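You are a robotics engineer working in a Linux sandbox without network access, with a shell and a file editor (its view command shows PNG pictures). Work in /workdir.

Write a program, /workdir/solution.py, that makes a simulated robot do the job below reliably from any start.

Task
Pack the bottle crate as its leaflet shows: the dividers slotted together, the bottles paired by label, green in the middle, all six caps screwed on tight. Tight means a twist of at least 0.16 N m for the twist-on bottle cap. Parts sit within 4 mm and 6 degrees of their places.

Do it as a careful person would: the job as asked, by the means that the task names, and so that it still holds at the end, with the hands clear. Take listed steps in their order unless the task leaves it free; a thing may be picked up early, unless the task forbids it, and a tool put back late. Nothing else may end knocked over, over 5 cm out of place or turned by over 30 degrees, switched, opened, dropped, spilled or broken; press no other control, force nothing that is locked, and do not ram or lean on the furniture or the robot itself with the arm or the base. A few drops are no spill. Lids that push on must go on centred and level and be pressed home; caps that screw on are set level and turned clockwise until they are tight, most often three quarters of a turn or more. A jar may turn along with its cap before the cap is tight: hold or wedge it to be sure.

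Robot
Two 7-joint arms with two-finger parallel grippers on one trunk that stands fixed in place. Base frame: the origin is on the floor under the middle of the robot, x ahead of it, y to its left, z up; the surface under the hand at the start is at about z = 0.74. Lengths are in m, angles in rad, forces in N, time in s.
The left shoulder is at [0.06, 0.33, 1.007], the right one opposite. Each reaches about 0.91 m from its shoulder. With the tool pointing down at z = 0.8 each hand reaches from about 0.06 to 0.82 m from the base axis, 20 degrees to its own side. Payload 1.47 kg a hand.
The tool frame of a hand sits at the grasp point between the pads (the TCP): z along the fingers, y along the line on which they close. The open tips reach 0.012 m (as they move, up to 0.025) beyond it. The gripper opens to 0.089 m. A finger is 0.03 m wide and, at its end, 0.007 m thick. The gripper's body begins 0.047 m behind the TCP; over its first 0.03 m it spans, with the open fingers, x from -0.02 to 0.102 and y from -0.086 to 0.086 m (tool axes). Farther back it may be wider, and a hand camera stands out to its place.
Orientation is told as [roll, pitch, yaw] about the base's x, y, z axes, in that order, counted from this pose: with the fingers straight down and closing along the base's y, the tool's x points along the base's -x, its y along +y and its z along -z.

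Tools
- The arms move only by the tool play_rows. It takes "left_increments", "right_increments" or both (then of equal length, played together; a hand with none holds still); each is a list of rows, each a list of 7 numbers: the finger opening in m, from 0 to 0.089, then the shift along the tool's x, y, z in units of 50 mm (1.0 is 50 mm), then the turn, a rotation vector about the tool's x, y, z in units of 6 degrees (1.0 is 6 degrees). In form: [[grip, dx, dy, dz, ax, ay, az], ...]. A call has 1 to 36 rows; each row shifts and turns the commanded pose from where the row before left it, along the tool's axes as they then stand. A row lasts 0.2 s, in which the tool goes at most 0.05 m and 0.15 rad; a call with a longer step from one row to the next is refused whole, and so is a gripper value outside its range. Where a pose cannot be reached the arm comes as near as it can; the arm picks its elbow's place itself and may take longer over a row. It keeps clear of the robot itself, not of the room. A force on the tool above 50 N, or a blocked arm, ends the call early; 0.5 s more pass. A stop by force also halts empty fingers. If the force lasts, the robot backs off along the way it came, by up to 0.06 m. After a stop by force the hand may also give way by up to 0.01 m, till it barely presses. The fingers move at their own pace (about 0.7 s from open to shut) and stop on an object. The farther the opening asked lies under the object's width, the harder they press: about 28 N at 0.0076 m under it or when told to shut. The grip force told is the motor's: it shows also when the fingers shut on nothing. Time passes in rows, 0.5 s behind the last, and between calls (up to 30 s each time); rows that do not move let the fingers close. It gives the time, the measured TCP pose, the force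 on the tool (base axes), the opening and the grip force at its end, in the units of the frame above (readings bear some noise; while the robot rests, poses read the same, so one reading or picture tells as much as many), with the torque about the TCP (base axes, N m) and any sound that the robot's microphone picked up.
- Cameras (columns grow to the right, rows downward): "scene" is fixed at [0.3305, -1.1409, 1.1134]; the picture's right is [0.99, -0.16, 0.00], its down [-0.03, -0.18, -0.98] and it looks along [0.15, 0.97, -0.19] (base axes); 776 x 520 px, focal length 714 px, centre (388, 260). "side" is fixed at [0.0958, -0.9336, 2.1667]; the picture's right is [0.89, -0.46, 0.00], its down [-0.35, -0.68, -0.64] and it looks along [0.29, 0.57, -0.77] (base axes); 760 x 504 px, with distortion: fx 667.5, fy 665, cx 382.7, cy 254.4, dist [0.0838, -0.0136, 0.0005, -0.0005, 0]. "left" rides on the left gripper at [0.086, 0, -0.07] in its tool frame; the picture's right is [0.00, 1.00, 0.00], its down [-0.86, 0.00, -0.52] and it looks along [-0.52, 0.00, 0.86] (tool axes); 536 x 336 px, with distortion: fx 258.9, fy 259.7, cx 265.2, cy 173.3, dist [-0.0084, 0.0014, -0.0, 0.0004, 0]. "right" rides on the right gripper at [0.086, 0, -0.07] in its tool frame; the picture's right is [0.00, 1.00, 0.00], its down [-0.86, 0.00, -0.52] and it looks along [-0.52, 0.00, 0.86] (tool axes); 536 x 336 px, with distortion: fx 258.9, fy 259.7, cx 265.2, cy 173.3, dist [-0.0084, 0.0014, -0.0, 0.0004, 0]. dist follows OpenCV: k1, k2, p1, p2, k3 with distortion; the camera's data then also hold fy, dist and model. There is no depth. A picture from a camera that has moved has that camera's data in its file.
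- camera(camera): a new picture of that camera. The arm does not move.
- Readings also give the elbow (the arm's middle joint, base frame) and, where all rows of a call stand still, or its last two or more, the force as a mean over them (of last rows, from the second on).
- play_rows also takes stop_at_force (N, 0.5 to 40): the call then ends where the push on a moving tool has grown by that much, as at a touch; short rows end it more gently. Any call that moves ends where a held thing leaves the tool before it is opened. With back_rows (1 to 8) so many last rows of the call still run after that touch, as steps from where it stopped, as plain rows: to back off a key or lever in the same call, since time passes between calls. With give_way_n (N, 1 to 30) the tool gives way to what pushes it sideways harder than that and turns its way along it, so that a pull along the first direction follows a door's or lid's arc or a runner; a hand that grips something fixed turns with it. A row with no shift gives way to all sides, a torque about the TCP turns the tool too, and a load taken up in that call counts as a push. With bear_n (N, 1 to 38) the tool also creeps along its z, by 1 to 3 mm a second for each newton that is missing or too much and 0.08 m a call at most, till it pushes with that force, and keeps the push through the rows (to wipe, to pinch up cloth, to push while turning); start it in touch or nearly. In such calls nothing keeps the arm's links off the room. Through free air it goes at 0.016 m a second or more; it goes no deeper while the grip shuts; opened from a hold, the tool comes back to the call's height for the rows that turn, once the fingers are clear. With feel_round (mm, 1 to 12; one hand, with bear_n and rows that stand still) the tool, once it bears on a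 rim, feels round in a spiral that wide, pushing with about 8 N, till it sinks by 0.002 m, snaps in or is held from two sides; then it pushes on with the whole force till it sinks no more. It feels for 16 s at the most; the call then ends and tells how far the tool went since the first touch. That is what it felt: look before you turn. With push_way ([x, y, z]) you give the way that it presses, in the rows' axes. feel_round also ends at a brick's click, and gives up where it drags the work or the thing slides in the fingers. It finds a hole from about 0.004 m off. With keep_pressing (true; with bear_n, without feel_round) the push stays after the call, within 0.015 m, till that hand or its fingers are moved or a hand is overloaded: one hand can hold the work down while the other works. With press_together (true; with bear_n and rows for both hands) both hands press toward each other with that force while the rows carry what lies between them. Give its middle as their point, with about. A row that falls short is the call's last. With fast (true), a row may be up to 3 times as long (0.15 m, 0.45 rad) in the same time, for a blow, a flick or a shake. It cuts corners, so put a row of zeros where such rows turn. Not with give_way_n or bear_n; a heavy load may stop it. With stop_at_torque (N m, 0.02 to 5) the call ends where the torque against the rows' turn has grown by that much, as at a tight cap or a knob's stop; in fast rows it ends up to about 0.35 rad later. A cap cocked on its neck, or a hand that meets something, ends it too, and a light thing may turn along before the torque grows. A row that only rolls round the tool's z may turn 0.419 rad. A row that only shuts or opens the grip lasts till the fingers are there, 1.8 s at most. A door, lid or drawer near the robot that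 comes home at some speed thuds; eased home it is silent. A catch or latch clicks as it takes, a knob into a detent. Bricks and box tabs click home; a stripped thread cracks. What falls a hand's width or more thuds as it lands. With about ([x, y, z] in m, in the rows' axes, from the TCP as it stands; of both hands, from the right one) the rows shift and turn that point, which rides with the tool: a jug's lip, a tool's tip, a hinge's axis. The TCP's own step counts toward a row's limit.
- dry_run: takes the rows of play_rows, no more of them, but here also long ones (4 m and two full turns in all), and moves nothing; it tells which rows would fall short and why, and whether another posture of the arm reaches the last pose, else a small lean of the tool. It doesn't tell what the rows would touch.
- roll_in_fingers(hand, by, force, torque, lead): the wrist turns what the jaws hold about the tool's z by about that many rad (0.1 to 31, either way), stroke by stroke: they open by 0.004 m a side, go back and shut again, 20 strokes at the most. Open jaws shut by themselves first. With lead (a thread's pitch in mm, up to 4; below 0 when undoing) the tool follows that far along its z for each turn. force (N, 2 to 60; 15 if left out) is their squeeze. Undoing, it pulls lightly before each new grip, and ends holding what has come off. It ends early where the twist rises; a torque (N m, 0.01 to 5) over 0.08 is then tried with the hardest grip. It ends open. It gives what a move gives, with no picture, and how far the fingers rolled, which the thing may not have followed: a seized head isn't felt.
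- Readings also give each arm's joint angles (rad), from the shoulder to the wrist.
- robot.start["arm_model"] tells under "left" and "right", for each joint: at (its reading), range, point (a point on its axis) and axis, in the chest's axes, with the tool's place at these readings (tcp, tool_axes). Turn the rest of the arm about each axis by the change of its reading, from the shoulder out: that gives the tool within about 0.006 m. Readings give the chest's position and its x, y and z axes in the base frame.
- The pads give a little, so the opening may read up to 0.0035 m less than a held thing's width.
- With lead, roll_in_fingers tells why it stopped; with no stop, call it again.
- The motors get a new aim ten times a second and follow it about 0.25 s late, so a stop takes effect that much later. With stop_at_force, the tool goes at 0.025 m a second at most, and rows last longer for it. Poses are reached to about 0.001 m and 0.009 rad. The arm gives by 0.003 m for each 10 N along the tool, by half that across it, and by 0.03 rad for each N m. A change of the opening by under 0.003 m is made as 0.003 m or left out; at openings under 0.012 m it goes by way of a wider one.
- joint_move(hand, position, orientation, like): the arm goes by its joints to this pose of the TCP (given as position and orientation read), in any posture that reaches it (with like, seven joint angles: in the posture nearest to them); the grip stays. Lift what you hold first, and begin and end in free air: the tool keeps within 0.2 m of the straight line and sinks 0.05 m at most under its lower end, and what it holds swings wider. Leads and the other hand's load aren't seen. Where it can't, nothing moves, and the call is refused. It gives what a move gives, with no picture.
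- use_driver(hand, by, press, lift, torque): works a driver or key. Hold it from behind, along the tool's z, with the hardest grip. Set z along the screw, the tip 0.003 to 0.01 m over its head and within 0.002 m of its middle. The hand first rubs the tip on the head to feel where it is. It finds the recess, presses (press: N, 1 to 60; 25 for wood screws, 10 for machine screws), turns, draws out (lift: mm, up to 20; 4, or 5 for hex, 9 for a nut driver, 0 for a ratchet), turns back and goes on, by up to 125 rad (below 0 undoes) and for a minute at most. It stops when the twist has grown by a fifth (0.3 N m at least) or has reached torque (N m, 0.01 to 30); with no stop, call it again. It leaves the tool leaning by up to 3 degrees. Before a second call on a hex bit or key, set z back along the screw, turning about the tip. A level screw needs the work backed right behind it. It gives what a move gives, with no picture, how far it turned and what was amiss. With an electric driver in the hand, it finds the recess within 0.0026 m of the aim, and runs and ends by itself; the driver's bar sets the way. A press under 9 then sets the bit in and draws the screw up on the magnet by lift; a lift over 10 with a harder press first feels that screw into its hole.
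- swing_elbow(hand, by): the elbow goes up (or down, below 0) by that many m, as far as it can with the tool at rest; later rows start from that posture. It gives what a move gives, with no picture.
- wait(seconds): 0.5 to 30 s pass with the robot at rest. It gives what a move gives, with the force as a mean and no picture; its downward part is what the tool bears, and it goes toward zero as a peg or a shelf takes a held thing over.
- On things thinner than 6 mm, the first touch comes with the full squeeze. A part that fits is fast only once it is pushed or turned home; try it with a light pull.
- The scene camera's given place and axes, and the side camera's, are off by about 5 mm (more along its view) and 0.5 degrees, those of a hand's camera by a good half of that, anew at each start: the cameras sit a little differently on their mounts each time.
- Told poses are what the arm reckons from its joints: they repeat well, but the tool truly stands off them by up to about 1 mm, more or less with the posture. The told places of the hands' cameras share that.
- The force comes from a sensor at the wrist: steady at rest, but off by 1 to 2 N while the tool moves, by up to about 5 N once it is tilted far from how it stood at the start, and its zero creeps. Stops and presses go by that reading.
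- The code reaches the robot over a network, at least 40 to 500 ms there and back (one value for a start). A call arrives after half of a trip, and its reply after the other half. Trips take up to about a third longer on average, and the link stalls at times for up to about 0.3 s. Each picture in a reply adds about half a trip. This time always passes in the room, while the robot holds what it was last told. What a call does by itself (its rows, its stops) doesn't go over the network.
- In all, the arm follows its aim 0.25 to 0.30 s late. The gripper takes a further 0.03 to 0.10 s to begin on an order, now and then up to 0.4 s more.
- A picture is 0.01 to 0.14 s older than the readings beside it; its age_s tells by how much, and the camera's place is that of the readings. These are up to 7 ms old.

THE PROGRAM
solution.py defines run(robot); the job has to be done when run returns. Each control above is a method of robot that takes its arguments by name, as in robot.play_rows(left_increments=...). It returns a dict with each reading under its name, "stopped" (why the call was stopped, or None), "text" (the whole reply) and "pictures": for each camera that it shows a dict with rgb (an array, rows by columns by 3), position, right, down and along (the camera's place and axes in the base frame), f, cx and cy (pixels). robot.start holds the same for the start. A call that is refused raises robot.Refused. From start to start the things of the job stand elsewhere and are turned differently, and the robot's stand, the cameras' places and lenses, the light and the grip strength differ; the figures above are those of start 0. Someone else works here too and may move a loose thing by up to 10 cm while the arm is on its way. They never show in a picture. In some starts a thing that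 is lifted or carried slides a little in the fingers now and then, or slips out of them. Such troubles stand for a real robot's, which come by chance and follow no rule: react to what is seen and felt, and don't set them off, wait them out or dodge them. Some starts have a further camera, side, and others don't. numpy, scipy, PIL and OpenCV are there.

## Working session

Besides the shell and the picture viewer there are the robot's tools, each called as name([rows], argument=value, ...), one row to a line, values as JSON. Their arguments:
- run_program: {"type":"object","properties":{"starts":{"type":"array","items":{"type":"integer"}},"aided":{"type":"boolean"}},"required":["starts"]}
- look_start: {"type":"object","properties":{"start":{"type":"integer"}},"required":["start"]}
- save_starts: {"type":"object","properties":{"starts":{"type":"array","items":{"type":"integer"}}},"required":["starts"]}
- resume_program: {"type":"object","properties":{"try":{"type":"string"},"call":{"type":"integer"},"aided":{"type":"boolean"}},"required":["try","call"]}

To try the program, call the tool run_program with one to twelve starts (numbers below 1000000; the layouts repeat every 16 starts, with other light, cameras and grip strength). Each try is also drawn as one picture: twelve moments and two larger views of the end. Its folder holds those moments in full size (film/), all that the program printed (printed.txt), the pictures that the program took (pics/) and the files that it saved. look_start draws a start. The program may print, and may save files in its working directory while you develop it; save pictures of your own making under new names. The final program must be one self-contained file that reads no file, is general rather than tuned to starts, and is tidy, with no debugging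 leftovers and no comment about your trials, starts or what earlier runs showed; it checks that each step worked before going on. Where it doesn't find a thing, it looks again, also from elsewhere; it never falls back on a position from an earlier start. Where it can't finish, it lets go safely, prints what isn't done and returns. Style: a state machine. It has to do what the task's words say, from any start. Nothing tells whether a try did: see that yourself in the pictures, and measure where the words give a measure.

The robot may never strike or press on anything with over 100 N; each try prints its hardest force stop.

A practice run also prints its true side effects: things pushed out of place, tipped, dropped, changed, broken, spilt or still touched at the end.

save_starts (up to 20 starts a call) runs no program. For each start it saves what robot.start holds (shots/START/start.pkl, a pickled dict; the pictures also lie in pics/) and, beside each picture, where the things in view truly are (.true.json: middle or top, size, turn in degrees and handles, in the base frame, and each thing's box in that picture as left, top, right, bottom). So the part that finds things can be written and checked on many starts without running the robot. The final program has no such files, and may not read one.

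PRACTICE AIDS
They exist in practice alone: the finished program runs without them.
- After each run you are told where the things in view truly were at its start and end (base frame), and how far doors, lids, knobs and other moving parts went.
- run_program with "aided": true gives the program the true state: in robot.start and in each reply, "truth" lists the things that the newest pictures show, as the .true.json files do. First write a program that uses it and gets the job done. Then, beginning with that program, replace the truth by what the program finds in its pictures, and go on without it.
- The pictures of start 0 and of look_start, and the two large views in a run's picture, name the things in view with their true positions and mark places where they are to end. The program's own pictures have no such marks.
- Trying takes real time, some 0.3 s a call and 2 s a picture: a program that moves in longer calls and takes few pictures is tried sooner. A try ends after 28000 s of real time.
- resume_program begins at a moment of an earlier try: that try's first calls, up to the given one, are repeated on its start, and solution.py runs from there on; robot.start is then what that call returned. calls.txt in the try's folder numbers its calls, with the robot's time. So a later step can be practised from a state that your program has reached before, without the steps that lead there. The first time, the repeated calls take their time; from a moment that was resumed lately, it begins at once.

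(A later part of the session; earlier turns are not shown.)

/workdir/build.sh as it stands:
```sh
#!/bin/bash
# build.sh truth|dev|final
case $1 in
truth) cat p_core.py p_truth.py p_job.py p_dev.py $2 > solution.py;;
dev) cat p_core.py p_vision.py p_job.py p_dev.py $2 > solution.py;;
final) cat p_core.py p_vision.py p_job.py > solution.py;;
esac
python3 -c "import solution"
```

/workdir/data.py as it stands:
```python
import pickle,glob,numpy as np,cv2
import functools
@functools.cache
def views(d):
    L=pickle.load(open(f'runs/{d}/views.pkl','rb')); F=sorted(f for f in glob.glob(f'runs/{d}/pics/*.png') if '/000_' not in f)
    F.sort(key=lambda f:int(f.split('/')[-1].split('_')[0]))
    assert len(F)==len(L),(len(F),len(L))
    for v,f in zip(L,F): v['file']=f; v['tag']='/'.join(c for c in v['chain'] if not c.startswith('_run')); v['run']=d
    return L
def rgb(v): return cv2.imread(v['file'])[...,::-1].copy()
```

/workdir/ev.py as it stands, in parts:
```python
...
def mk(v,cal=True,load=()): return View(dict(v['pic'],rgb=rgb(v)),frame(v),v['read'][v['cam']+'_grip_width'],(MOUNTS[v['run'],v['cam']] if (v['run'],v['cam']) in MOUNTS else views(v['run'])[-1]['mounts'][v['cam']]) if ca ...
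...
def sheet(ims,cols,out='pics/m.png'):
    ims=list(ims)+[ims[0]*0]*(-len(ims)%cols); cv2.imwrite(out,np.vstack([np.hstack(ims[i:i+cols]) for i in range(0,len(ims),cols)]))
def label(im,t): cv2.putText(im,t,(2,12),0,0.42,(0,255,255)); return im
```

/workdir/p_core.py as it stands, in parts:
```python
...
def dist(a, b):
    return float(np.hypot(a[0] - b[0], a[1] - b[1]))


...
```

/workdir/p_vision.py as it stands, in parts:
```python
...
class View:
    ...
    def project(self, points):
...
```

```bash
cd /workdir && sed -n 1,400p p_job.py
```

```text
# ------------------------------------------------------------------ grips

def hold_at(height, pad, pitch):
    """The hold in which a point of the pads (x and z in the tool) lies on the thing's axis at this height."""
    x, _, z = [0, 0, height] - tool_axes(0, pitch) @ [pad[0], 0, pad[1]]
    return np.array([x, z, pitch])


CRATE_GRIP_Z = RIM - 0.005
DIVIDER_HOLDS = {"long divider": np.array([0, DIVIDER_H + 0.002, 0]),
                 "short divider": np.array([0.028, DIVIDER_H + 0.002, 0])}
CAP_HOLDS = [hold_at(height, (x, 0.023), pitch) for height, x, pitch in
             [(0.004, 0, 0), (0.009, 0, 0), (0.005, 0.003, -0.2), (0.0055, 0.006, -0.38),
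              (0.009, -0.003, -0.2), (0.009, -0.002, -0.38), (0.0065, -0.01, 0.6)]]
NECK_HOLDS = [hold_at(NECK_H + 0.001 + 0.003 * np.tan(pitch) ** 2 + 0.01 / np.cos(pitch), (0, 0.014), pitch)
              for pitch in np.radians(np.arange(20, 61, 5))]
WIDTHS = {"crate": WALL, "cap": 2 * CAP_R, "shoulder": 0.047,
          **dict.fromkeys(DIVIDERS, DIVIDER_T), **dict.fromkeys(LABELS.values(), 2 * NECK_R)}
NUDGES = np.array([(0, 0), (0, 0), (1, 0), (-1, 0), (0, 1), (0, -1)])


def grip_pose(xy, base, yaw, hold):
    """The pose with that hold on a thing that stands at xy, on the height base."""
    return np.array([*(xy[:2] + hold[0] * heading(yaw)), base + hold[1], yaw, hold[2]])


def best_grip(arm, thing, hold, solids):
    """The roomiest pose with that hold on a cap or bottle from which it can be lifted, or None."""
    if thing.kind != "cap":
        yaws, lift = arm.easy_yaw(thing.xy) + np.linspace(-0.6, 0.6, 5), 0.17
    elif thing.on_edge():
        yaws, lift = arm.yaws(thing.xy, np.arctan2(-thing.tilt[0], thing.tilt[1]), np.pi), 0.04
    else:
        yaws, lift = np.linspace(*arm.yaw_range(thing.xy), 48), 0.04
    poses = [grip_pose(thing.xy, thing.base, yaw, hold) for yaw in yaws]
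    solids = [solid for solid in solids if gaps(np.append(thing.xy, 0), [solid]) < 0.2]
    rates = [arm.rate(pose, WIDTHS[thing.kind] + 0.014, solids) if arm.spare(raised(pose, lift)) > 0.003 else -1
             for pose in poses]
    return poses[int(np.argmax(rates))] if max(rates) > 0 else None


def best_hold(arm, stations, solids):
    """The first hold that serves for a cap or bottle at all these stations of its way, or None."""
    for hold in CAP_HOLDS if stations[0].kind == "cap" else NECK_HOLDS:
        if all(best_grip(arm, thing, hold, solids) is not None for thing in stations):
            return hold
    return None


def has(arm, kind):
    """Whether the fingers press on something as wide as this kind of thing."""
    return abs(arm.reading("grip_width") - WIDTHS[kind]) < 0.0014 + 0.07 * WIDTHS[kind] and arm.reading("grasp_force") > 5


def still_has(arm, kind):
    if not has(arm, kind):
        raise Trouble(f"the {name_of(kind)} has left the fingers")


def grasp(arm, kind):
    width = arm.jaws(0)
    if not has(arm, kind):
        arm.jaws(min(max(width, WIDTHS[kind]) + 0.014, OPEN))
        raise Trouble(f"the fingers closed to {width:.4f} m, which is no {name_of(kind)}")


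def reach_down(arm, pose):
    """Bring the open fingers down around something."""
    arm.settle(raised(pose, 0.034))
    if arm.blocked(pose, 5):
        raise Trouble("the fingers met something on their way down")


def lift(arm, kind, hold):
    """Raise a gripped thing gently, and make sure that it has come along."""
    arm.load, arm.hold = kind, hold
    arm.move(raised(arm.pose, 0.015), step=0.003)
    still_has(arm, kind)


def let_go(arm, kind):
    """Open the fingers a little and draw them up off the thing."""
    arm.jaws(WIDTHS[kind] + 0.013)
    arm.load = None
    arm.adopt()
    arm.move(raised(arm.pose, 0.04), step=0.02)


def draw_back(arm):
    """Withdraw a hand that points level."""
    arm.move(backed(arm.pose, 0.1), step=0.015)


# ------------------------------------------------------------------ the job

SURVEYS = [[(0.55, 0.36), (0.8, 0.33), (0.62, 0.1), (0.52, -0.02), (0.74, -0.12), (0.56, -0.28)],
           [(0.42, 0.15), (0.5, 0.5), (0.84, 0.45), (0.8, 0.12), (0.62, -0.05), (0.76, -0.32), (0.44, -0.35), (0.44, -0.1)]]


class State(Enum):
    START = auto()
    SURVEY = auto()
    DECIDE = auto()
    SET_CRATE = auto()
    TAKE_DIVIDER = auto()
    FIT_DIVIDER = auto()
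    TAKE_BOTTLE = auto()
    PLACE_BOTTLE = auto()
    TAKE_CAP = auto()
    TURN_CAP_OVER = auto()
    START_CAP = auto()
    TIGHTEN_CAP = auto()
    INSPECT = auto()
    PUT_DOWN = auto()
    RECOVER = auto()
    DONE = auto()
    GIVE_UP = auto()


class Job:
    """The state machine.  Each state is the method of its name and returns the next state."""

    def __init__(self, robot):
        self.robot = robot
        self.left, self.right = Arm(robot, "left"), Arm(robot, "right")
        self.arms = (self.left, self.right)
        self.eyes = Eyes(robot)
        self.world = World()
        self.troubles = Counter()

    def run(self):
        state = State.START
        while state not in (State.DONE, State.GIVE_UP):
            try:
                state = getattr(self, state.name.lower())()
            except (Trouble, self.robot.Refused) as trouble:
                print(f"{state.name}: {trouble}")
                state = State.RECOVER
            if state in (State.RECOVER, State.TURN_CAP_OVER):
                self.troubles[self.world.progress()] += 1
                state = state if self.troubles[self.world.progress()] < 10 else State.GIVE_UP
        self.finish(state is State.DONE)

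    # -------------------------------------------------------------- looking

    def other(self, arm):
        return self.right if arm is self.left else self.left

    def carrier(self):
        return next((arm for arm in self.arms if arm.load), None)

    def use(self, arm):
        """Clear the other hand away, ease this one's posture, and return it."""
        self.other(arm).park()
        if arm.strained() and not arm.has_bottle():
            arm.park()
        return arm

    def look_down(self, arm, xy, z, turn=0.0):
        """A picture down on xy, with the tool at height z."""
        yaw = arm.easy_yaw(xy) + turn
        arm.opening = arm.opening if arm.load else OPEN
        arm.travel([*(xy[:2] + 0.07 * heading(yaw)), z, yaw, arm.lean(CAMERA_TILT)])
        return self.eyes.view(arm)

    def home_in(self, arm, hover, see):
        """Go to the pose that hover() gives and look from there, until the thing stays where it is."""
        for _ in range(4):
            pose = hover()
            arm.travel(pose)
            see(self.eyes.view(arm))
            if dist(pose, hover()) < 0.012:
                return
        raise Trouble("the thing does not stay in one place")

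    def see_crate(self, *views):
        self.world.crate = fit_crate(views, self.world).require(0.62, "crate")

    def see_rack(self, *views):
        self.world.rack = fit_rack(views, self.world).require(0.6, "rack")

    def see_thing(self, view, thing, spread):
        thing.xy = fit_thing([view], self.world, thing, spread).require(0.35, name_of(thing.kind))

    def see_top(self, views, cell):
        """Where the mouth or the cap of the bottle in a cell is."""
        return fit_top(views, self.world, cell, self.world.stage[cell]).require(0.38, f"bottle's top in cell {cell}")

    def see_hold(self, arm):
        """Show a carried thing's side to the other hand's camera, to see how it sits in the fingers."""
        other = self.other(self.use(arm))
        arm.travel(grip_pose(np.array([0.52, 0]), 0.936, np.pi * arm.side, arm.hold))
        still_has(arm, arm.load)
        other.opening = OPEN
        other.move([0.52, 0.17 * other.side, 1.015, np.pi / 2 * other.side, 1.35])
        view = self.eyes.view(other)
        other.park()
        fits = [fit_hold(view, arm.frame(), arm.load, arm.hold + [0, 0, slant]) for slant in (0, -0.2, 0.2, -0.4, 0.4)]
        arm.hold = max(fits, key=lambda one: one.support).require(0.4, f"{name_of(arm.load)} in the fingers")

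    def calibrate(self, survey):
        """Learn how each hand camera sits on its mount, from pictures of the crate all round."""
        for arm in self.arms[::-1]:
            if arm.name in self.eyes.mounts:
                continue
            crate = find_crate(survey[self.left] + survey[self.right], World(), 0.3)
            if crate is None:
                return
            views = [self.look_down(self.use(arm), crate, 0.97, turn) for turn in (-1.0, 1.0)]
            for turn in (0.4, np.pi / 2, np.pi, 1.5 * np.pi)[::-arm.side]:
                arm.move([*crate[:2], TRAVEL_Z, arm.bearing(crate) + arm.side * turn, 0])
                views.append(self.eyes.view(arm))
            self.eyes.mounts[arm.name] = fit_mount(views + survey[arm], crate)

    def take_stock(self, views):
        """Find everything in the views.  Return what is missing; unless more than caps is, update the world."""
        old = self.world
        world = replace(old, crate=None, rack=None, loose=[], stage=dict(old.stage))
        world.crate = find_crate(views, world, 0.62)
        if world.crate is None or len(self.eyes.mounts) < len(self.arms):
            return {"crate"}
        yaw = old.crate[2] if old.progress() else 0
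        world.crate[2] = yaw + wrap(world.crate[2] - yaw, np.pi)
        world.rack = find_rack(views, world)
        if world.rack is None and world.racked:
            return {"rack"}
        world.rack = old.rack if world.rack is None else world.rack
        wanted = Counter(kind for cell in CELLS for kind in world.needs(cell)) - Counter(a.load for a in self.arms)
        for kind in sorted(wanted, key=lambda k: k == "cap"):
            world.loose += find_loose(views, world, kind, wanted[kind])
        missing, cell = wanted - Counter(thing.kind for thing in world.loose), world.next_cell()
        for kind in world.needs(cell)[:1]:
            if missing[kind] and fit_top(views, world, cell, world.stage[cell] + 1).support > 0.4:
                world.stage[cell] = Stage(world.stage[cell] + 1)
                missing[kind] -= 1
        while missing["cap"] and (fallen := find_fallen(views, world)):
            world.loose += fallen
            missing["cap"] -= 1
        if set(+missing) <= {"cap"}:
            if world.extent is None:
                world.extent = cv2.convexHull(np.float32([solid[:2] for solid in world.solids()]))[:, 0]
            self.world = world
        return set(+missing)

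    # -------------------------------------------------------------- finding out what to do

    def start(self):
        for arm in self.arms:
            arm.swing(arm.rest, REST_POSTURE)
        return State.SURVEY

    def survey(self):
        """Look the table over from above, and from more places if something is missing."""
        survey = {arm: [] for arm in self.arms}
        for stations in SURVEYS:
            for x, y in stations:
                arm = self.use(self.left if y > 0 else self.right)
                survey[arm].append(self.look_down(arm, np.array([x, y]), 1.1))
            self.calibrate(survey)
            missing = self.take_stock(survey[self.left] + survey[self.right])
            if not missing:
                return State.DECIDE
        if missing == {"cap"}:
            print("A cap is out of sight; it will be looked for again when it is needed.")
            return State.DECIDE
        raise Trouble(f"not found: {', '.join(map(name_of, missing))}")

    def decide(self):
        world = self.world
        if self.right.load in DIVIDERS and self.troubles[world.progress()] % 2:
            return State.FIT_DIVIDER
        if self.carrier():
            return State.PUT_DOWN
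        if max(world.stage.values()) == Stage.EMPTY and self.crate_spare(world.crate) < 0:
            return State.SET_CRATE
        if world.fitted < len(SEATS):
            return State.TAKE_DIVIDER
        return {Stage.EMPTY: State.TAKE_BOTTLE, Stage.BOTTLE: State.TAKE_CAP,
                Stage.CAPPED: State.TIGHTEN_CAP, Stage.TIGHT: State.INSPECT}[world.stage[world.next_cell()]]

    # -------------------------------------------------------------- loose things

    def take(self, arm, thing, *onward):
        """Pick a loose cap or bottle up, with a hold that also serves at its onward stations."""
        solids = self.world.solids(but=thing)
        hold = best_hold(arm, [thing, *onward], solids)

        def grip():
            pose = None if hold is None else best_grip(arm, thing, hold, solids)
            if pose is None:
                raise Trouble(f"the {arm.name} hand cannot get at the {name_of(thing.kind)}")
            return pose

        self.use(arm).opening = 0.07
        self.home_in(arm, lambda: raised(grip(), 0.16 if thing.kind == "cap" else 0.07),
                     lambda view: self.see_thing(view, thing, 0.014))
        arm.opening = 0.054
        if thing.kind == "cap":
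            pose = grip()
            arm.move(arm.at(pose, yaw=pose[3]), raised(pose, 0.04), step=0.03)
            self.see_thing(self.eyes.view(arm), thing, 0.006)
        reach_down(arm, grip_pose(thing.xy, thing.base, arm.pose[3], hold))
        grasp(arm, thing.kind)
        self.world.loose.remove(thing)
        lift(arm, thing.kind, hold)

    def free_spot(self, arm, kind, hold, near, solids):
        """The thing at a roomy place where the arm can stand it, and where the hand that packs it can take it."""
        extent = self.world.extent
        packer, easy = (self.right, CAP_HOLDS[0]) if kind == "cap" else (self.left, NECK_HOLDS[-2])
        spots = lattice(*(np.arange(low, high, 0.01) for low, high in zip(extent.min(0), extent.max(0))))
        spots = spots[[cv2.pointPolygonTest(extent, tuple(spot), False) > 0
                       and all(dist(spot, a.shoulder) < 0.68 and a.side * spot[1] > -0.17 for a in (arm, packer))
                       for spot in spots]]
        room = gaps(np.c_[spots, np.zeros(len(spots))], solids)
        for index in np.argsort(0.04 * np.linalg.norm(spots - near[:2], axis=1) - np.minimum(room, 0.06))[:200]:
            thing = Thing(kind, spots[index])
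            if room[index] > BOTTLE_R + 0.005 and all(best_grip(a, thing, h, solids) is not None
                                                      for a, h in ((arm, hold), (packer, easy))):
                return thing
        raise Trouble("there is no free place on the table")

    def stand(self, arm, thing):
        """Stand the carried cap or bottle on the table, as that thing."""
        pose = best_grip(arm, thing, arm.hold, self.world.solids())
        arm.travel(raised(pose, 0.17), step=0.03)
        if not arm.blocked(raised(pose, -0.008), 4) or arm.pose[2] > pose[2] + 0.02:
            raise Trouble(f"the {name_of(thing.kind)} has not come down on the table")
        self.world.loose.append(thing)
        let_go(arm, thing.kind)

    def shift(self, thing, keep_free=()):
        """Move a loose thing to a free place, with the hand that gets at it best.  A cap on its edge is tipped over."""
        solids = self.world.solids(but=thing)
        options = [(arm, best_hold(arm, [thing], solids)) for arm in self.arms[::-1 if thing.kind == "cap" else 1]]
        arm, hold = min(options, key=lambda option: np.inf if option[1] is None else abs(option[1][2]))
        if hold is None:
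            raise Trouble(f"no hand can get at the {name_of(thing.kind)}")
        hold = CAP_HOLDS[-1] if thing.on_edge() else hold
        goal = self.free_spot(arm, thing.kind, hold, thing.xy, solids + list(keep_free))
        self.take(arm, thing)
        arm.hold = hold
        self.stand(arm, goal)

    def put_down(self):
        """Return what a hand still carries to the table, or to the rack."""
        for arm in self.arms:
            if arm.load in DIVIDERS:
                world, slot = self.world, list(RACK_SLOTS)[self.world.fitted]
                self.stand_divider(lambda: world.slot(slot), self.see_rack)
                world.racked.insert(0, slot)
            elif arm.load:
                self.stand(self.use(arm), self.free_spot(arm, arm.load, arm.hold, arm.pose, self.world.solids()))
        return State.DECIDE

    # -------------------------------------------------------------- the crate

    def crate_spare(self, crate):
        """Above 0 where a crate has a long side toward each hand and all its caps can be turned."""
        spares = [arm.spare([*self.world.middle(cell, crate), 0.94, 0, 0])
                  for cell in CELLS for arm in self.arms if arm is self.right or cell[1] < 0]
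        return min(*spares, 0.05 * (0.45 - abs(crate[2])), crate[0] - 0.42)

    def in_the_way(self, goal):
        """The caps too near the crate's goal, and the bottles too near its way there."""
        way = [block(place, CRATE_HALF, RIM) for place in np.linspace(goal, self.world.crate, 6)[:-1]]
        return [thing for thing in self.world.loose
                if (gaps(np.append(thing.xy, 0), way[:1]) < 0.058 if thing.kind == "cap"
                    else gaps(np.append(thing.xy, 0), way) < 0.043)]

    def crate_goal(self):
        """The workable place for the crate that disturbs least and keeps it on the table."""
        world = self.world
        front = world.extent[:, 0].min() - CAP_R

        def cost(crate):
            points = placed(crate, CRATE_FLOOR)
            if self.crate_spare(crate) < 0.005 or gaps(points, world.rack_solids()).min() < 0.012:
                return np.inf
            overhang = max(front - points[:, 0].min(), 0)
            return len(self.in_the_way(crate)) + 60 * overhang + 2 * dist(crate, world.crate) + abs(crate[2])

        goal = min(lattice(np.arange(0.45, 0.6, 0.01), np.arange(-0.12, 0.121, 0.015), [-0.3, -0.15, 0, 0.15, 0.3]),
                   key=cost)
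        if cost(goal) == np.inf:
            raise Trouble("there is no workable place for the crate")
        return goal

    def crate_grip(self, goal, others):
        """The best hand, and its pose in the crate's frame, for carrying the crate to the goal by a wall."""
        crate, (half_x, half_y) = self.world.crate, CRATE_HALF - WALL / 2
        walls = [((0, sign * half_y), 0, 0) for sign in (-1, 1)]
        walls += [((sign * half_x, y), np.pi / 2, 0.5) for sign in (-1, 1) for y in (-0.028, 0.028)]
        options = []
        for arm in self.arms:
            for point, direction, penalty in walls:
                ends = [placed(place, point) for place in (crate, goal)]
                for yaw in np.array(arm.yaws(ends[0], crate[2] + direction, np.pi)) - crate[2]:
```

```bash
cd /workdir && sed -n 400,770p p_job.py; cat p_dev.py; cat prep_drop.py
```

```text
                for yaw in np.array(arm.yaws(ends[0], crate[2] + direction, np.pi)) - crate[2]:
                    low, high = arm.yaw_range(ends[1])
                    for pitch in (0, -0.35, 0.35) if low < goal[2] + yaw < high else ():
                        poses = [np.array([*xy, CRATE_GRIP_Z, place[2] + yaw, pitch])
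                                 for xy, place in zip(ends, (crate, goal))]
                        rate = min(arm.rate(pose, 0.04, others) for pose in poses)
                        spare = min(arm.spare(raised(pose, 0.1)) for pose in poses)
                        options.append((rate + min(spare, 0.02) - penalty - 0.2 * abs(pitch), arm, (point, yaw, pitch)))
        rate, arm, grip = max(options, key=lambda option: option[0])
        if rate < 0:
            raise Trouble("no hand can get at the crate")
        return arm, grip

    def set_crate(self):
        world = self.world
        goal = self.crate_goal()
        for thing in self.in_the_way(goal):
            self.shift(thing, [block(goal, CRATE_HALF + 0.025, RIM)])
        others = world.rack_solids() + [thing.solid() for thing in world.loose]
        arm, (point, yaw, pitch) = self.crate_grip(goal, others)

        def grip(crate, height=0.0):
            return np.array([*placed(crate, point), CRATE_GRIP_Z + height, crate[2] + yaw, pitch])

        self.use(arm).opening = OPEN
        self.home_in(arm, lambda: grip(world.crate, 0.15), self.see_crate)
        arm.opening = 0.04
        reach_down(arm, grip(world.crate))
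        grasp(arm, "crate")
        path = np.linspace(world.crate, goal, 9)
        swept = np.vstack([placed(place, CRATE_FLOOR) for place in path])
        height = max([TABLE + CAP_H] + [s[-1] for s in others if gaps(swept, [s]).min() < 0.012]) - TABLE + 0.014
        arm.move(grip(world.crate, 0.015), step=0.003)
        still_has(arm, "crate")
        arm.move(*(grip(place, height) for place in path), grip(goal, 0.03), step=0.02)
        still_has(arm, "crate")
        arm.move(grip(goal, -0.002), step=0.005, touch=6)
        world.crate = goal
        let_go(arm, "crate")
        self.see_crate(self.look_down(arm, goal, TRAVEL_Z))
        if self.crate_spare(world.crate) < 0:
            raise Trouble("the crate has not come to a workable place")
        return State.DECIDE

    # -------------------------------------------------------------- dividers

    def divider_grip(self, place, hold):
        arm, others = self.right, [thing.solid() for thing in self.world.loose]
        return max((grip_pose(place, FLOOR, yaw, hold) for yaw in arm.yaws(place, place[2], np.pi)),
                   key=lambda pose: arm.rate(pose, 0.03, others))

    def grip_racked(self, slot, hold):
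        arm, pose = self.right, self.divider_grip(self.world.slot(slot), hold)
        arm.opening = 0.028
        arm.travel(raised(pose, 0.06))
        reach_down(arm, pose)
        grasp(arm, RACK_SLOTS[slot])

    def draw_rack_near(self, distance):
        """Slide the rack toward the right shoulder by its nearest divider."""
        world, arm = self.world, self.right
        before, way = world.rack, heading(world.rack[2])
        way *= -np.sign(way @ heading(arm.bearing(world.rack)))
        self.grip_racked(min(world.racked, key=lambda s: dist(world.slot(s), arm.shoulder)), DIVIDER_HOLDS["long divider"])
        start = arm.pose.copy()
        arm.move(arm.at(start[:2] + distance * way), step=0.004, touch=12)
        world.rack = before + [*(arm.pose - start)[:2], 0]
        let_go(arm, "long divider")
        self.see_rack(self.look_down(arm, world.rack, TRAVEL_Z))
        if dist(before, world.rack) < 0.002:
            raise Trouble("the rack does not come within reach")

    def take_divider(self):
        world, arm = self.world, self.use(self.right)
        slot = world.racked[0]
        hold = DIVIDER_HOLDS[RACK_SLOTS[slot]]
        self.see_rack(self.look_down(arm, world.rack, TRAVEL_Z))
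        while (spare := arm.spare(raised(self.divider_grip(world.slot(slot), hold), 0.035))) < 0:
            self.draw_rack_near(0.006 - spare)
        self.grip_racked(slot, hold)
        world.racked.remove(slot)
        lift(arm, RACK_SLOTS[slot], hold)
        arm.move(raised(arm.pose, 0.018), step=0.009)
        return State.FIT_DIVIDER

    def stand_divider(self, place, see):
        """Lower the carried divider into the grooves at place(), and let go once it stands on their floor."""
        arm = self.right
        for nudge in NUDGES:
            self.see_hold(arm)
            self.home_in(arm, lambda: backed(raised(self.divider_grip(place(), arm.hold), 0.16), -0.035), see)
            pose = self.divider_grip(place(), arm.hold)
            pose[:2] = placed([*pose[:2], pose[3]], 0.0015 * nudge)
            if arm.spare(raised(pose, 0.035)) < 0:
                raise Trouble("the divider's grooves are out of reach")
            arm.move(raised(pose, 0.16))
            arm.settle(raised(pose, 0.078))
            touched = arm.move(raised(pose, -0.005), step=0.005, touch=7)
            still_has(arm, arm.load)
            if touched and arm.pose[2] < pose[2] + 0.008:
                let_go(arm, arm.load)
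                return
            arm.move(raised(pose, 0.08), step=0.01)
        raise Trouble("the divider does not go into its grooves")

    def divider_seated(self):
        """Press on the next seat with shut fingers: is a divider's top edge there, at its proper height?"""
        arm, world = self.use(self.right), self.world
        pose = self.divider_grip(world.seat(world.fitted), (0.028 if world.fitted else 0, DIVIDER_H + 0.025, 0))
        arm.opening = 0.002
        (arm.move if dist(arm.pose, pose) < 0.01 else arm.travel)(raised(pose, 0.02))
        arm.jaws(0.002)
        touched = arm.move(raised(pose, -0.006), step=0.004, touch=5)
        seated = bool(touched and abs(arm.reading("position")[2] - pose[2]) < 0.003)
        arm.opening = 0.016
        arm.move(raised(pose, 0.03))
        return seated

    def fit_divider(self):
        world = self.world
        self.stand_divider(lambda: world.seat(world.fitted), self.see_crate)
        if not self.divider_seated():
            raise Trouble("the divider is not felt in its grooves")
        world.fitted += 1
        return State.DECIDE

    # -------------------------------------------------------------- bottles

    def take_bottle(self):
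        world = self.world
        cell = world.next_cell()
        bottle = min((t for t in world.loose if t.kind == LABELS[cell[0]]), key=lambda t: dist(t.xy, self.left.shoulder))
        self.take(self.left, bottle, Thing(bottle.kind, world.middle(cell), FLOOR))
        return State.PLACE_BOTTLE

    def place_bottle(self):
        world, arm = self.world, self.left
        cell = world.next_cell()

        def grip():
            pose = best_grip(arm, Thing(arm.load, world.middle(cell), FLOOR), arm.hold, world.solids())
            if pose is None:
                raise Trouble(f"the left hand cannot get at cell {cell}")
            return pose

        for nudge in NUDGES:
            self.home_in(arm, lambda: raised(grip(), 0.165), self.see_crate)
            still_has(arm, arm.load)
            pose = grip_pose(placed([*world.middle(cell), arm.pose[3]], 0.003 * nudge), FLOOR, arm.pose[3], arm.hold)
            arm.settle(raised(pose, 0.16))
            arm.move(raised(pose, 0.1), step=0.015)
            if arm.move(raised(pose, -0.005), step=0.005, touch=6) and arm.pose[2] < pose[2] + 0.025:
                break
            arm.move(raised(pose, 0.1), step=0.015)
            self.see_hold(arm)
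        else:
            raise Trouble("the bottle does not go into its cell")
        return self.leave_in_cell(arm, cell, Stage.BOTTLE)

    def leave_in_cell(self, arm, cell, stage):
        """Let go of the bottle or the cap, and see that it sits where it should."""
        kind = arm.load
        let_go(arm, kind)
        arm.opening = OPEN
        arm.move(raised(arm.pose, 0.055))
        fit_top([self.eyes.view(arm)], self.world, cell, stage).require(0.38, f"{name_of(kind)} in cell {cell}")
        self.world.stage[cell] = stage
        return State.DECIDE

    # -------------------------------------------------------------- caps

    def take_cap(self):
        """Take a cap that the right hand can grip squarely; if there is none, move one to a free place."""
        world, arm = self.world, self.right
        caps = sorted((t for t in world.loose if t.kind == "cap"), key=lambda t: dist(t.xy, world.crate))
        for hold in CAP_HOLDS[:2]:
            for cap in caps:
                if cap.flat() and best_grip(arm, cap, hold, world.solids(but=cap)) is not None:
                    self.take(arm, cap)
                    return State.START_CAP
        for cap in caps:
            if any(best_hold(a, [cap], world.solids(but=cap)) is not None for a in self.arms):
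                self.shift(cap)
                return State.DECIDE
        raise Trouble("no cap lies where a hand can get at it")

    def turn_cap_over(self):
        """Pass the cap to the other hand, which takes it from the opposite side with crossed fingers."""
        giver = self.carrier()
        taker = self.other(giver)

        def facing(arm):
            return backed([0.52, 0.12 * giver.side, 1.02, np.pi / 2 * arm.side, np.pi / 2], arm.hold[1] - CAP_H / 2)

        giver.face_inward()
        taker.face_inward()
        taker.opening, taker.hold = 0.056, CAP_HOLDS[0]
        taker.settle(facing(taker))
        taker.roll(np.pi / 2 * giver.side, 0.3)
        giver.settle(backed(facing(giver), 0.03))
        if giver.blocked(facing(giver), 6):
            raise Trouble("the cap met the other hand's fingers")
        grasp(taker, "cap")
        giver.load, taker.load = None, "cap"
        giver.jaws(0.056)
        draw_back(giver)
        still_has(taker, "cap")
        taker.park()
        return State.START_CAP

    def start_cap(self):
        """Set the cap level on a neck and run it down its thread."""
        world, arm = self.world, self.use(self.carrier())
        cell = world.next_cell()
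        over = np.array([*world.middle(cell), 0.995, arm.easy_yaw(world.middle(cell)) + EASY_ROLL, 0])
        for nudge in NUDGES:
            arm.travel(over)
            still_has(arm, "cap")
            view = self.eyes.view(arm)
            held = fit_hold(view, arm.frame(), "cap", CAP_HOLDS[0])
            arm.hold = held.values if held.support > 0.5 else CAP_HOLDS[0]
            if np.any(np.abs(arm.hold - CAP_HOLDS[0]) > (0.003, 0.008, 0.1)):
                raise Trouble("the cap has slid in the fingers")
            pose = grip_pose(placed([*self.see_top([view], cell), over[3]], 0.002 * nudge), CAP_BASE, over[3], (0, arm.hold[1], 0))
            arm.settle(raised(pose, 0.026))
            if arm.move(raised(pose, -0.006), step=0.003, touch=4) and arm.pose[2] < pose[2] + 0.0075:
                break
            arm.move(raised(arm.pose, 0.03), step=0.01)
            if upturned(view, arm.hold):
                return State.TURN_CAP_OVER
        else:
            if self.troubles[world.progress()] % 2:
                return State.TURN_CAP_OVER
            raise Trouble("the cap does not go over the neck")
        arm.roll(2 * EASY_ROLL, 0.3, bear_n=5, stop_at_torque=0.25)
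        return self.leave_in_cell(arm, cell, Stage.CAPPED)

    def tighten_cap(self):
        """One hand holds a bottle by its shoulder from the side, the other turns its cap from above."""
        world = self.world
        cell = max(world.cells(Stage.CAPPED), key=lambda c: c[1])
        holder, turner = self.arms[::cell[1]]
        if turner.sideways() or turner.strained():
            turner.park()
        if not holder.sideways() or holder.strained():
            holder.face_inward()
        outward = world.crate[2] + cell[1] * np.pi / 2
        away = outward + turner.side * 2 * np.pi
        last, first = np.clip([away - 0.65, away + 0.65], *turner.yaw_range(world.middle(cell)))
        turner.opening = OPEN
        turner.travel([*world.middle(cell), 0.995, first, 0])
        top = self.see_top([self.eyes.view(turner)], cell)

        def beside(xy, distance):
            return grip_pose(xy, FLOOR, outward, (distance, NECK_H - 0.0015, np.pi / 2))

        holder.opening = 0.054
        outside = beside(top, 0.11)
        holder.move(raised(outside, max(holder.pose[2] - outside[2], 0)), outside)
        holder.settle(beside(top, 0.065))
        if holder.blocked(beside(top, 0.014), 10):
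            raise Trouble("the holding fingers met something")
        grasp(holder, "shoulder")
        holder.move(beside(world.middle(cell), 0.014))
        grip = grip_pose(self.see_top([self.eyes.view(turner)], cell), CAP_BASE + 0.0015, first, CAP_HOLDS[0])
        turner.opening = 0.05
        reach_down(turner, grip)
        for _ in range(10):
            grasp(turner, "cap")
            if self.stroke(turner, first - last) >= TIGHT_TWIST:
                break
            turner.jaws(0.05)
            turner.adopt()
            turner.move(grip)
        else:
            raise Trouble("the cap does not get tight")
        world.stage[cell] = Stage.TIGHT
        let_go(turner, "cap")
        holder.jaws(0.054)
        draw_back(holder)
        return State.DECIDE

    @staticmethod
    def stroke(arm, angle):
        """Turn the gripped cap until it resists, then creep on; return the twist measured at rest."""
        slack = arm.twist()
        arm.roll(angle - 0.2, 0.05, stop_at_torque=TIGHT_TWIST + 0.06)
        for _ in range(5):
            arm.roll(0.04, 0.02)
            twist = arm.twist() - slack
            if twist >= TIGHT_TWIST:
                break
        return twist

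    # -------------------------------------------------------------- ending

    def centre(self, cell, top):
        """Lift a capped bottle a little and stand it in the middle of its cell."""
        world, arm = self.world, self.right
        grip = grip_pose(top, CAP_BASE, arm.yaws(top, world.crate[2] + np.pi / 4, np.pi / 2)[0], CAP_HOLDS[0])
        arm.opening = 0.052
        arm.travel(raised(grip, 0.04))
        reach_down(arm, grip)
        grasp(arm, "cap")
        arm.move(raised(grip, 0.006), step=0.004)
        arm.settle(arm.at(world.middle(cell)))
        arm.move(arm.at(z=grip[2] - 0.002), step=0.003, touch=5)
        let_go(arm, "cap")

    def inspect(self):
        """Measure each capped bottle against its cell, and put right those that are off."""
        world, arm = self.world, self.right
        arm.park()
        for limit in (0.0022, 0.003, 0.003, 0.003):
            views = [self.look_down(self.use(arm), placed(world.crate, [0.07 * end, 0]), 1.0, 0.5 * end) for end in (-1, 1)]
            self.see_crate(*views)
            tops = {cell: self.see_top(views, cell) for cell in CELLS}
            astray = [cell for cell in CELLS if dist(tops[cell], world.middle(cell)) > limit]
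            if not astray:
                return State.DONE
            for cell in astray:
                self.centre(cell, tops[cell])
        raise Trouble("a bottle does not stay in the middle of its cell")

    def clear_hands(self):
        """Let go of all that is not being carried, and take both hands up and away."""
        for arm in sorted(self.arms, key=lambda a: a.pose[4]):
            if arm.load and not has(arm, arm.load):
                arm.load = None
            if has(arm, "crate"):
                arm.move(arm.at(z=CRATE_GRIP_Z - 0.002), step=0.005, touch=6)
            if arm.opening == 0 and not arm.load:
                arm.jaws(min(arm.reading("grip_width") + 0.012, OPEN))
            if arm.sideways():
                draw_back(arm)
            arm.park()

    def recover(self):
        world = self.world
        self.clear_hands()
        if len(world.racked) + world.fitted + (self.right.load in DIVIDERS) < len(SEATS):
            world.fitted += self.divider_seated()
            world.racked = list(RACK_SLOTS)[world.fitted:]
        return State.SURVEY

    def finish(self, done):
        for step in (self.clear_hands, self.put_down, self.clear_hands):
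            try:
                step()
            except (Trouble, self.robot.Refused) as trouble:
                print(f"While clearing the hands: {trouble}")
        if done:
            print("The crate is packed and all six caps are tight.")
            return
        stages = self.world.stage.values()
        print(f"Not done: {len(SEATS) - self.world.fitted} dividers to fit, "
              f"{sum(s < Stage.BOTTLE for s in stages)} bottles to place, "
              f"{sum(s < Stage.TIGHT for s in stages)} caps to screw tight, and the last check.")


def run(robot):
    Job(robot).run()


# ---- development logging
import pickle, inspect, copy, time
class Spy:
    def __init__(s,robot):
        s.r=robot; s.start=robot.start; s.Refused=robot.Refused; s.n=0; s.last=robot.start; s.job=None; s.log=[]; s.t0=time.time()
    def chain(s): return [f.function for f in inspect.stack(0)[2:] if f.function not in('run','_run_module_as_main','_run_code','<module>','<lambda>','<listcomp>','play','view','main','call')][:5][::-1]
    def camera(s,camera):
        r=s.r.camera(camera=camera); s.n+=1; j=s.job; w=j.world
        p=dict(r['pictures'][camera]); p.pop('rgb')
        s.log.append(dict(n=s.n,cam=camera,chain=s.chain(),pic=p,truth=r.get('truth'),read={k:v for k,v in s.last.items() if k not in('pictures','text','truth','arm_model')},
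            world=dict(crate=w.crate,rack=w.rack,racked=list(w.racked),fitted=w.fitted,loose=[(t.kind,t.xy) for t in w.loose],stage={k:int(v) for k,v in w.stage.items()}),
            carried=j.left.load or j.right.load,loads={a.name:(a.load,a.hold) for a in j.arms},mounts=dict(j.eyes.mounts)))
        pickle.dump(s.log,open('views.pkl','wb'))
        extra=''
        if r.get('truth') and s.last[camera+'_grasp_force']>5:
            P,R=getattr(j,camera).frame()
            t=min(r['truth'],key=lambda t:np.linalg.norm(t['centre']-P)); extra=f"held? {t['name']} {np.round((t['centre']-P)@R*1000,1)} tilt {t['tilt']}"
        print(s.n,'PIC',camera,'/'.join(s.chain()),extra)
        return r
    def __getattr__(s,name):
        def call(**k):
            s.n+=1; r=getattr(s.r,name)(**k); s.last=r
            h=k.get('hand') or ('left' if 'left_increments' in k else 'right')
            txt=' | '.join(l for l in r['text'].split('\n') if not l.startswith(('left_','right_','chest','clock')) and 'joints allow' not in l)
            txt=txt.replace("the force on the tool changed by as much as was asked; the commanded pose now lies on the row's line, as far along as the tool got",'TOUCH')
            print(s.n,'%.0f'%r['clock'],'/'.join(s.chain()),h[0].upper(),r[h+'_position'],np.round(np.degrees(r[h+'_orientation'])).astype(int).tolist(),'F',r[h+'_ft_force'],'T',r[h+'_torque'],'w',r[h+'_grip_width'],r[h+'_grasp_force'],'q',np.round(r[h+'_joint angles'],1).tolist(),txt[:260])
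            return r
        return call
def _truth_err(j,spy,values):
    T=spy.log[-1]['truth']
    if not T or values[0]<0.2: return ''
    t=min(T,key=lambda t:dist(t['centre'],values)); return f"{t['name']} err {np.round((values[:2]-t['centre'][:2])*1e3,1)}"
def run(robot):
    _req=Fit.require
    def req(s,support,what):
        print('   FIT',what,np.round(s.values,4),'sup %.2f doubt %.2f'%(s.support,s.doubt[:2].max()*1e3),_truth_err(spy.job,spy,s.values)); return _req(s,support,what)
    Fit.require=req
    spy=Spy(robot); spy.job=Job(spy)
    if 'PREP' in globals(): PREP(spy.job)
    spy.job.run()
    print(' '*3000+'troubles',dict(spy.job.troubles),'calls',spy.n,'pics',len(spy.log),'clock',spy.last['clock'],'real %.0f'%(time.time()-spy.t0))

def PREP(j):
    d=j.decide; done=[]
    def decide():
        s=d()
        if s is not State.TAKE_CAP or len(done)>=3: return s
        w=j.world; a=j.right; rng=np.random.default_rng(int(w.crate[0]*1e7)+len(done)); done.append(1)
        if j.take_cap() is not State.START_CAP: return State.DECIDE
        kind=int(rng.integers(4)) if len(done)==1 else 9; print('DROP kind',kind)
        if kind==0:   # against the crate's wall
            t=Thing('cap',placed(w.crate,[rng.uniform(-.08,0),-CRATE_HALF[1]-.0225])); p=best_grip(a,t,CAP_HOLDS[5],w.solids())
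            if p is not None: a.travel(raised(p,.17)); a.blocked(raised(p,.012),4)
        elif kind==1: # on the rack's edge
            xy=placed(w.rack,[-.062-rng.uniform(-.012,.012),rng.uniform(-.015,.015)]); p=np.array([*xy,.785,a.yaws(xy,w.rack[2],np.pi)[0],0]); a.travel(raised(p,.15)); a.blocked(p,4)
        elif kind==2: # on its edge
            xy=np.array([.46,-.27]); a.face_inward(); a.move([*xy,.9,-np.pi/2,1.4]); a.blocked(np.array([*xy,.785,-np.pi/2,1.4]),5)
        else:
            xy=a.pose[:2]+rng.uniform(0,.45)*(w.crate[:2]-a.pose[:2]); p=np.array([*xy,.94,a.easy_yaw(xy)+rng.uniform(-1,1),rng.uniform(.4,1.0)]); a.travel(p)
        a.jaws(.06); a.load=None; a.adopt(); a.move(raised(a.pose,.04),step=.01)
        return State.RECOVER
    j.decide=decide
    t=j.tighten_cap; j.tighten_cap=lambda: State.GIVE_UP if j.world.progress()>16 else t()
```

```bash
cd /workdir && ./build.sh final && wc -l solution.py && ls runs | tail -22 && cat lg.sh && cat tr.py && cat ed.py
```

```text
1640 solution.py
015_start12
016_start12
017_start113
017_start12
017_start130
017_start147
017_start166
017_start185
017_start202
017_start219
017_start237
017_start255
017_start7
017_start8
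018_start166
018_start255
018_start301
018_start308
018_start318
018_start320
018_start7
018_start8
#!/bin/bash
# lg.sh run from to
awk -v a=$2 -v b=$3 '{if($1+0>0)n=$1+0} n>=a&&n<=b' runs/$1/printed.txt | sed -E 's/ q \[[^]]*\]//; s/; the commanded pose is now the measured one//; s/stopped in //; s/twist-on bottle //; s/, /,/g' | cut -c1-${4:-190}
import sys,re,itertools,numpy as np
from data import *
for d in sys.argv[1:]:
    n=0; out=[]
    for l in open(d+'/printed.txt'):
        m=re.match(r'(\d+) ',l)
        if m: n=int(m[1])
        if re.match(r'[A-Z_]+:|While|Traceback|DROP|A cap',l): out.append((n,re.sub(r'; the comm.*|; it will.*','',l.strip())[:70]))
        if 'leant' in l: out.append((n,'LEANT'))
        if 'turn_cap_over/grasp' in l: out.append((n,'handover'))
    seen=set()
    try:
      for v in views(d[5:]):
        for t in v['truth'] or []:
            if 'survey' in v['tag'] and (t['tilt']>3 or ('cap' in t['name'] and not .746<t['centre'][2]<.7505 and t['centre'][2]<.885)) and t['centre'][2]<.95:
                k=(tuple(np.round(t['centre'],2)),t['tilt']//5)
                if k not in seen: seen.add(k); out.append((v['n'],f"<{t['name'][-3:]} {t['centre']} {t['tilt']}>".replace(', ',',')))
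    except Exception as e: print(e)
    out.sort(key=lambda o:o[0]); c={}; res=[]
    for n,t in out:
        c[t]=c.get(t,0)+1
        if c[t]<=2 or 'DROP' in t: res.append(f'{n} {t}')
    print(d[5:],'|',' | '.join(res))
def ed(f,*pairs):
    s=open(f).read()
    for a,b in zip(pairs[::2],pairs[1::2]):
        assert s.count(a)==1,(f,s.count(a),a)
        s=s.replace(a,b)
    open(f,'w').write(s)
def cut(f,start,end,new):
    s=open(f).read(); a=s.index(start); b=s.index(end,a); open(f,'w').write(s[:a]+new+s[b:])
```

```bash
cd /workdir && cat ev.py data.py ev_fall.py cover.py | cut -c1-260; python3 tr.py runs/018_start7 runs/018_start255 | cut -c1-220
```

```text
import sys,os,time,copy; from data import *
exec(open('p_core.py').read()+open('p_vision.py').read())
np.set_printoptions(precision=2,suppress=True,linewidth=200)
RUNS=[d for d in sorted(os.listdir('runs')) if os.path.exists(f'runs/{d}/views.pkl')]
KIND={'ripe mango bottle':'red','green mango bottle':'green','mango milk bottle':'blue','twist-on bottle cap':'cap'}
def frame(v,h=None):
    h=h or v['cam']; r,p,y=v['read'][h+'_orientation']; return np.array(v['read'][h+'_position']),tool_axes(y,p,r)
MOUNTS=pickle.load(open('mounts.pkl','rb')) if os.path.exists('mounts.pkl') else {}
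def mk(v,cal=True,load=()): return View(dict(v['pic'],rgb=rgb(v)),frame(v),v['read'][v['cam']+'_grip_width'],(MOUNTS[v['run'],v['cam']] if (v['run'],v['cam']) in MOUNTS else views(v['run'])[-1]['mounts'][v['cam']]) if cal else np.zeros(6),load)
def world(v):
    w=v['world']; return World(crate=w['crate'],rack=w['rack'],racked=w['racked'],fitted=w['fitted'],loose=[Thing(k,xy) for k,xy in w['loose']],stage={k:Stage(s) for k,s in w['stage'].items()})
def draw(view,shape,put,values,others=(),sc=2,crop=None):
    im=cv2.resize(view.picture['rgb'],None,fx=sc,fy=sc,interpolation=cv2.INTER_CUBIC)[...,::-1].copy(); hid=view.cover(others)
    cs,_=cv2.findContours(np.uint8(hid>0),cv2.RETR_LIST,cv2.CHAIN_APPROX_SIMPLE); cv2.drawContours(im,[c*sc for c in cs],-1,(255,255,0),1)
    pts,n,st=evidence(view,shape,lambda p:put(values,p),hid,3); o,w=peaks(st); P=view.project(put(values,pts))
    for p,oo,ww in zip(P,o,w): cv2.circle(im,tuple(int(x) for x in (p+.5)*sc),1,(0,255,0) if ww>.5 and abs(oo)<1.2 else (0,0,255),-1)
    if crop:
        c=(P.mean(0) if len(P) else np.array([268,168]))*sc; im=cv2.getRectSubPix(im,(crop,crop),(float(c[0]),float(c[1])))
    return im
def sheet(ims,cols,out='pics/m.png'):
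    ims=list(ims)+[ims[0]*0]*(-len(ims)%cols); cv2.imwrite(out,np.vstack([np.hstack(ims[i:i+cols]) for i in range(0,len(ims),cols)]))
def label(im,t): cv2.putText(im,t,(2,12),0,0.42,(0,255,255)); return im
import pickle,glob,numpy as np,cv2
import functools
@functools.cache
def views(d):
    L=pickle.load(open(f'runs/{d}/views.pkl','rb')); F=sorted(f for f in glob.glob(f'runs/{d}/pics/*.png') if '/000_' not in f)
    F.sort(key=lambda f:int(f.split('/')[-1].split('_')[0]))
    assert len(F)==len(L),(len(F),len(L))
    for v,f in zip(L,F): v['file']=f; v['tag']='/'.join(c for c in v['chain'] if not c.startswith('_run')); v['run']=d
    return L
def rgb(v): return cv2.imread(v['file'])[...,::-1].copy()
from ev import *
V=[v for v in views('017_start255') if 55<v['n']<92]; X=[mk(v) for v in V]; w=world(V[0]); print(len(X),len(w.loose))
w.loose=[t for t in w.loose if t.kind!='cap']; w.loose+=find_loose(X,w,'cap',6); print(len(w.loose))
for S in (X[:6],X):
    t0=time.time(); c=find_fallen(S,w); print(c and (c.xy*1e3,c.base,np.degrees(c.tilt)),time.time()-t0)
    for base in (TABLE + 0.008, TABLE + 0.022):
        for g in candidates(S, "gold", [post((0, 0), CAP_R, RIM)], [base + CAP_H / 2], [0], 3, scenery(w, "rack")):
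            cap=Thing('cap',g[:2],base); f=fit_fallen(sorted(S, key=lambda view: dist(view.place, cap.xy))[:5],w,cap); print('  ',g*1e3,f.values*[1e3,1e3,1e3,57.3,57.3],f.support,f.doubt*1e3)
from plan_test import *
import sys
j=job(int(sys.argv[1])); w=j.world; w.crate=j.crate_goal(); w.racked=[]; w.loose=[]; w.stage=dict.fromkeys(S.CELLS,S.Stage.BOTTLE); sol=w.solids(); print(w.crate,w.rack)
for x in np.arange(.86,.33,-.02):
    r=''
    for y in np.arange(.3,-.5,-.0125):
        t=S.Thing('cap',np.array([x,y]))
        if S.gaps(np.array([x,y,0]),sol)<S.CAP_R: r+='#'; continue
        c='X'
        for a,names in ((j.right,'.123456789'),(j.left,'labcdefghi')):
            h=S.best_hold(a,[t],sol)
            if h is not None: c=names[[i for i,k in enumerate(S.CAP_HOLDS) if k is h][0]]; break
        r+=c
    print('%.2f'%x,r)
018_start7 | 280 DROP kind 1 | 288 <cap [0.613,-0.079,0.761] 14> | 320 A cap is out of sight | 328 DROP kind 9 | 335 <cap [0.575,-0.139,0.748] 180> | 335 <cap [0.614,-0.079,0.761] 15> | 367 A cap is out of sight | 376 DR
018_start255 | 286 DROP kind 0 | 316 DROP kind 9 | 323 <cap [0.507,-0.074,0.755] 153> | 344 DROP kind 9 | 351 <cap [0.878,-0.359,0.008] 180> | 351 <cap [0.503,-0.069,0.755] 154> | 383 A cap is out of sight | 443 TAKE_CAP
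```

```bash
cd /workdir && cat > ev_a.py <<'E'
from ev import *
def near(run,lo,hi,xy,n=3):
    V=[v for v in views(run) if lo<v['n']<hi]; X=[mk(v) for v in V]
    o=sorted(range(len(V)),key=lambda i:dist(X[i].place,xy))[:n]; ims=[]
    for i in o:
        c=X[i].project(np.array([*xy,.755])); im=cv2.getRectSubPix(rgb(V[i])[...,::-1].copy(),(110,110),(float(c[0]),float(c[1]))); ims.append(label(cv2.resize(im,None,fx=3,fy=3,interpolation=cv2.INTER_CUBIC),f"{run} {V[i]['n']}"))
    print(run,lo,[(t['centre'],t['tilt']) for t in V[o[0]]['truth'] if 'cap' in t['name']], V[0]['world']['crate'],V[0]['world']['rack'])
    return ims
sheet(near('018_start7',285,320,(.613,-.079))+near('018_start7',720,800,(.659,-.087))+near('018_start255',435,470,(.505,-.07)),3)
E
python3 ev_a.py; ./lg.sh 018_start255 436 446
```

```text
018_start7 285 [([0.532, -0.144, 0.748], 0), ([0.451, -0.123, 0.748], 0), ([0.457, -0.255, 0.748], 0), ([0.613, -0.079, 0.761], 14), ([0.592, -0.091, 0.748], 0), ([0.568, -0.215, 0.748], 0)] [0.55 0.03 0.3 ] [ 0.68 -0.09  0.05]
018_start7 720 [([0.416, -0.193, 0.008], 180), ([0.618, 0.016, 0.891], 0), ([0.557, -0.002, 0.892], 0), ([0.608, -0.092, 0.76], 14), ([0.585, -0.109, 0.748], 0), ([0.6, 0.079, 0.892], 0)] [0.55 0.03 0.31] [ 0.67 -0.09  0.09]
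018_start255 435 [([0.531, -0.044, 0.748], 0), ([0.878, -0.359, 0.008], 180), ([0.542, 0.011, 0.892], 0), ([0.604, 0.076, 0.892], 0), ([0.503, -0.069, 0.755], 154), ([0.599, 0.014, 0.892], 0)] [ 0.54  0.05 -0.  ] [ 0.71 -0.18  0.01]
436 820 start_cap/move R [0.5395,0.0132,0.9119] [0,0,-47] F [0.6,-0.5,0.6] T [-0.07,0.01,-0.01] w 0.0395 21.6 row 10 (right hand): TOUCH
437 823 start_cap/roll R [0.5404,0.0128,0.9102] [0,0,119] F [1.2,-0.6,3.5] T [-0.07,-0.01,0.06] w 0.0395 22.2 
438 824 start_cap/leave_in_cell/let_go/jaws R [0.5403,0.0126,0.9101] [0,0,118] F [0.3,0.3,0.0] T [-0.06,0.05,-0.01] w 0.0527 0.1 
439 826 start_cap/leave_in_cell/let_go/move R [0.5396,0.0122,0.9472] [0,0,118] F [0.1,0.4,-0.1] T [-0.07,0.03,-0.01] w 0.0527 0.0 
440 827 start_cap/leave_in_cell/move R [0.5395,0.0126,1.0015] [0,0,118] F [0.1,0.3,0.0] T [-0.04,0.02,-0.02] w 0.0887 0.1 
441 PIC right start_cap/leave_in_cell 
   FIT cap in cell (0,-1) [0.5413 0.0125] sup 0.79 doubt 0.17 green mango bottle err [-0.7  1.5]
442 831 shift/take/home_in/travel/move R [0.5012,-0.0698,0.9252] [0,-11,56] F [0.4,0.6,-0.7] T [-0.09,0.05,-0.01] w 0.07 0.0 
443 PIC right take_cap/shift/take/home_in 
   FIT cap [ 0.5044 -0.0658] sup 0.75 doubt 0.26 cap err [1.4 3.2]
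TAKE_CAP: the right hand cannot get at the cap
444 835 recover/clear_hands/park/travel/move R [0.5493,-0.4197,1.0783] [0,0,56] F [0.1,0.2,-0.1] T [-0.04,0.02,-0.01] w 0.07 0.0 
445 839 recover/clear_hands/park/swing R [0.5502,-0.42,1.0802] [0,0,-135] F [0.2,0.2,0.0] T [-0.03,0.02,-0.01] w 0.07 0.0 
446 841 survey/look_down/travel/move L [0.4798,0.3559,1.0996] [0,31,-177] F [-0.2,-0.2,-0.7] T [0.01,-0.11,0.0] w 0.0885 0.1 
```

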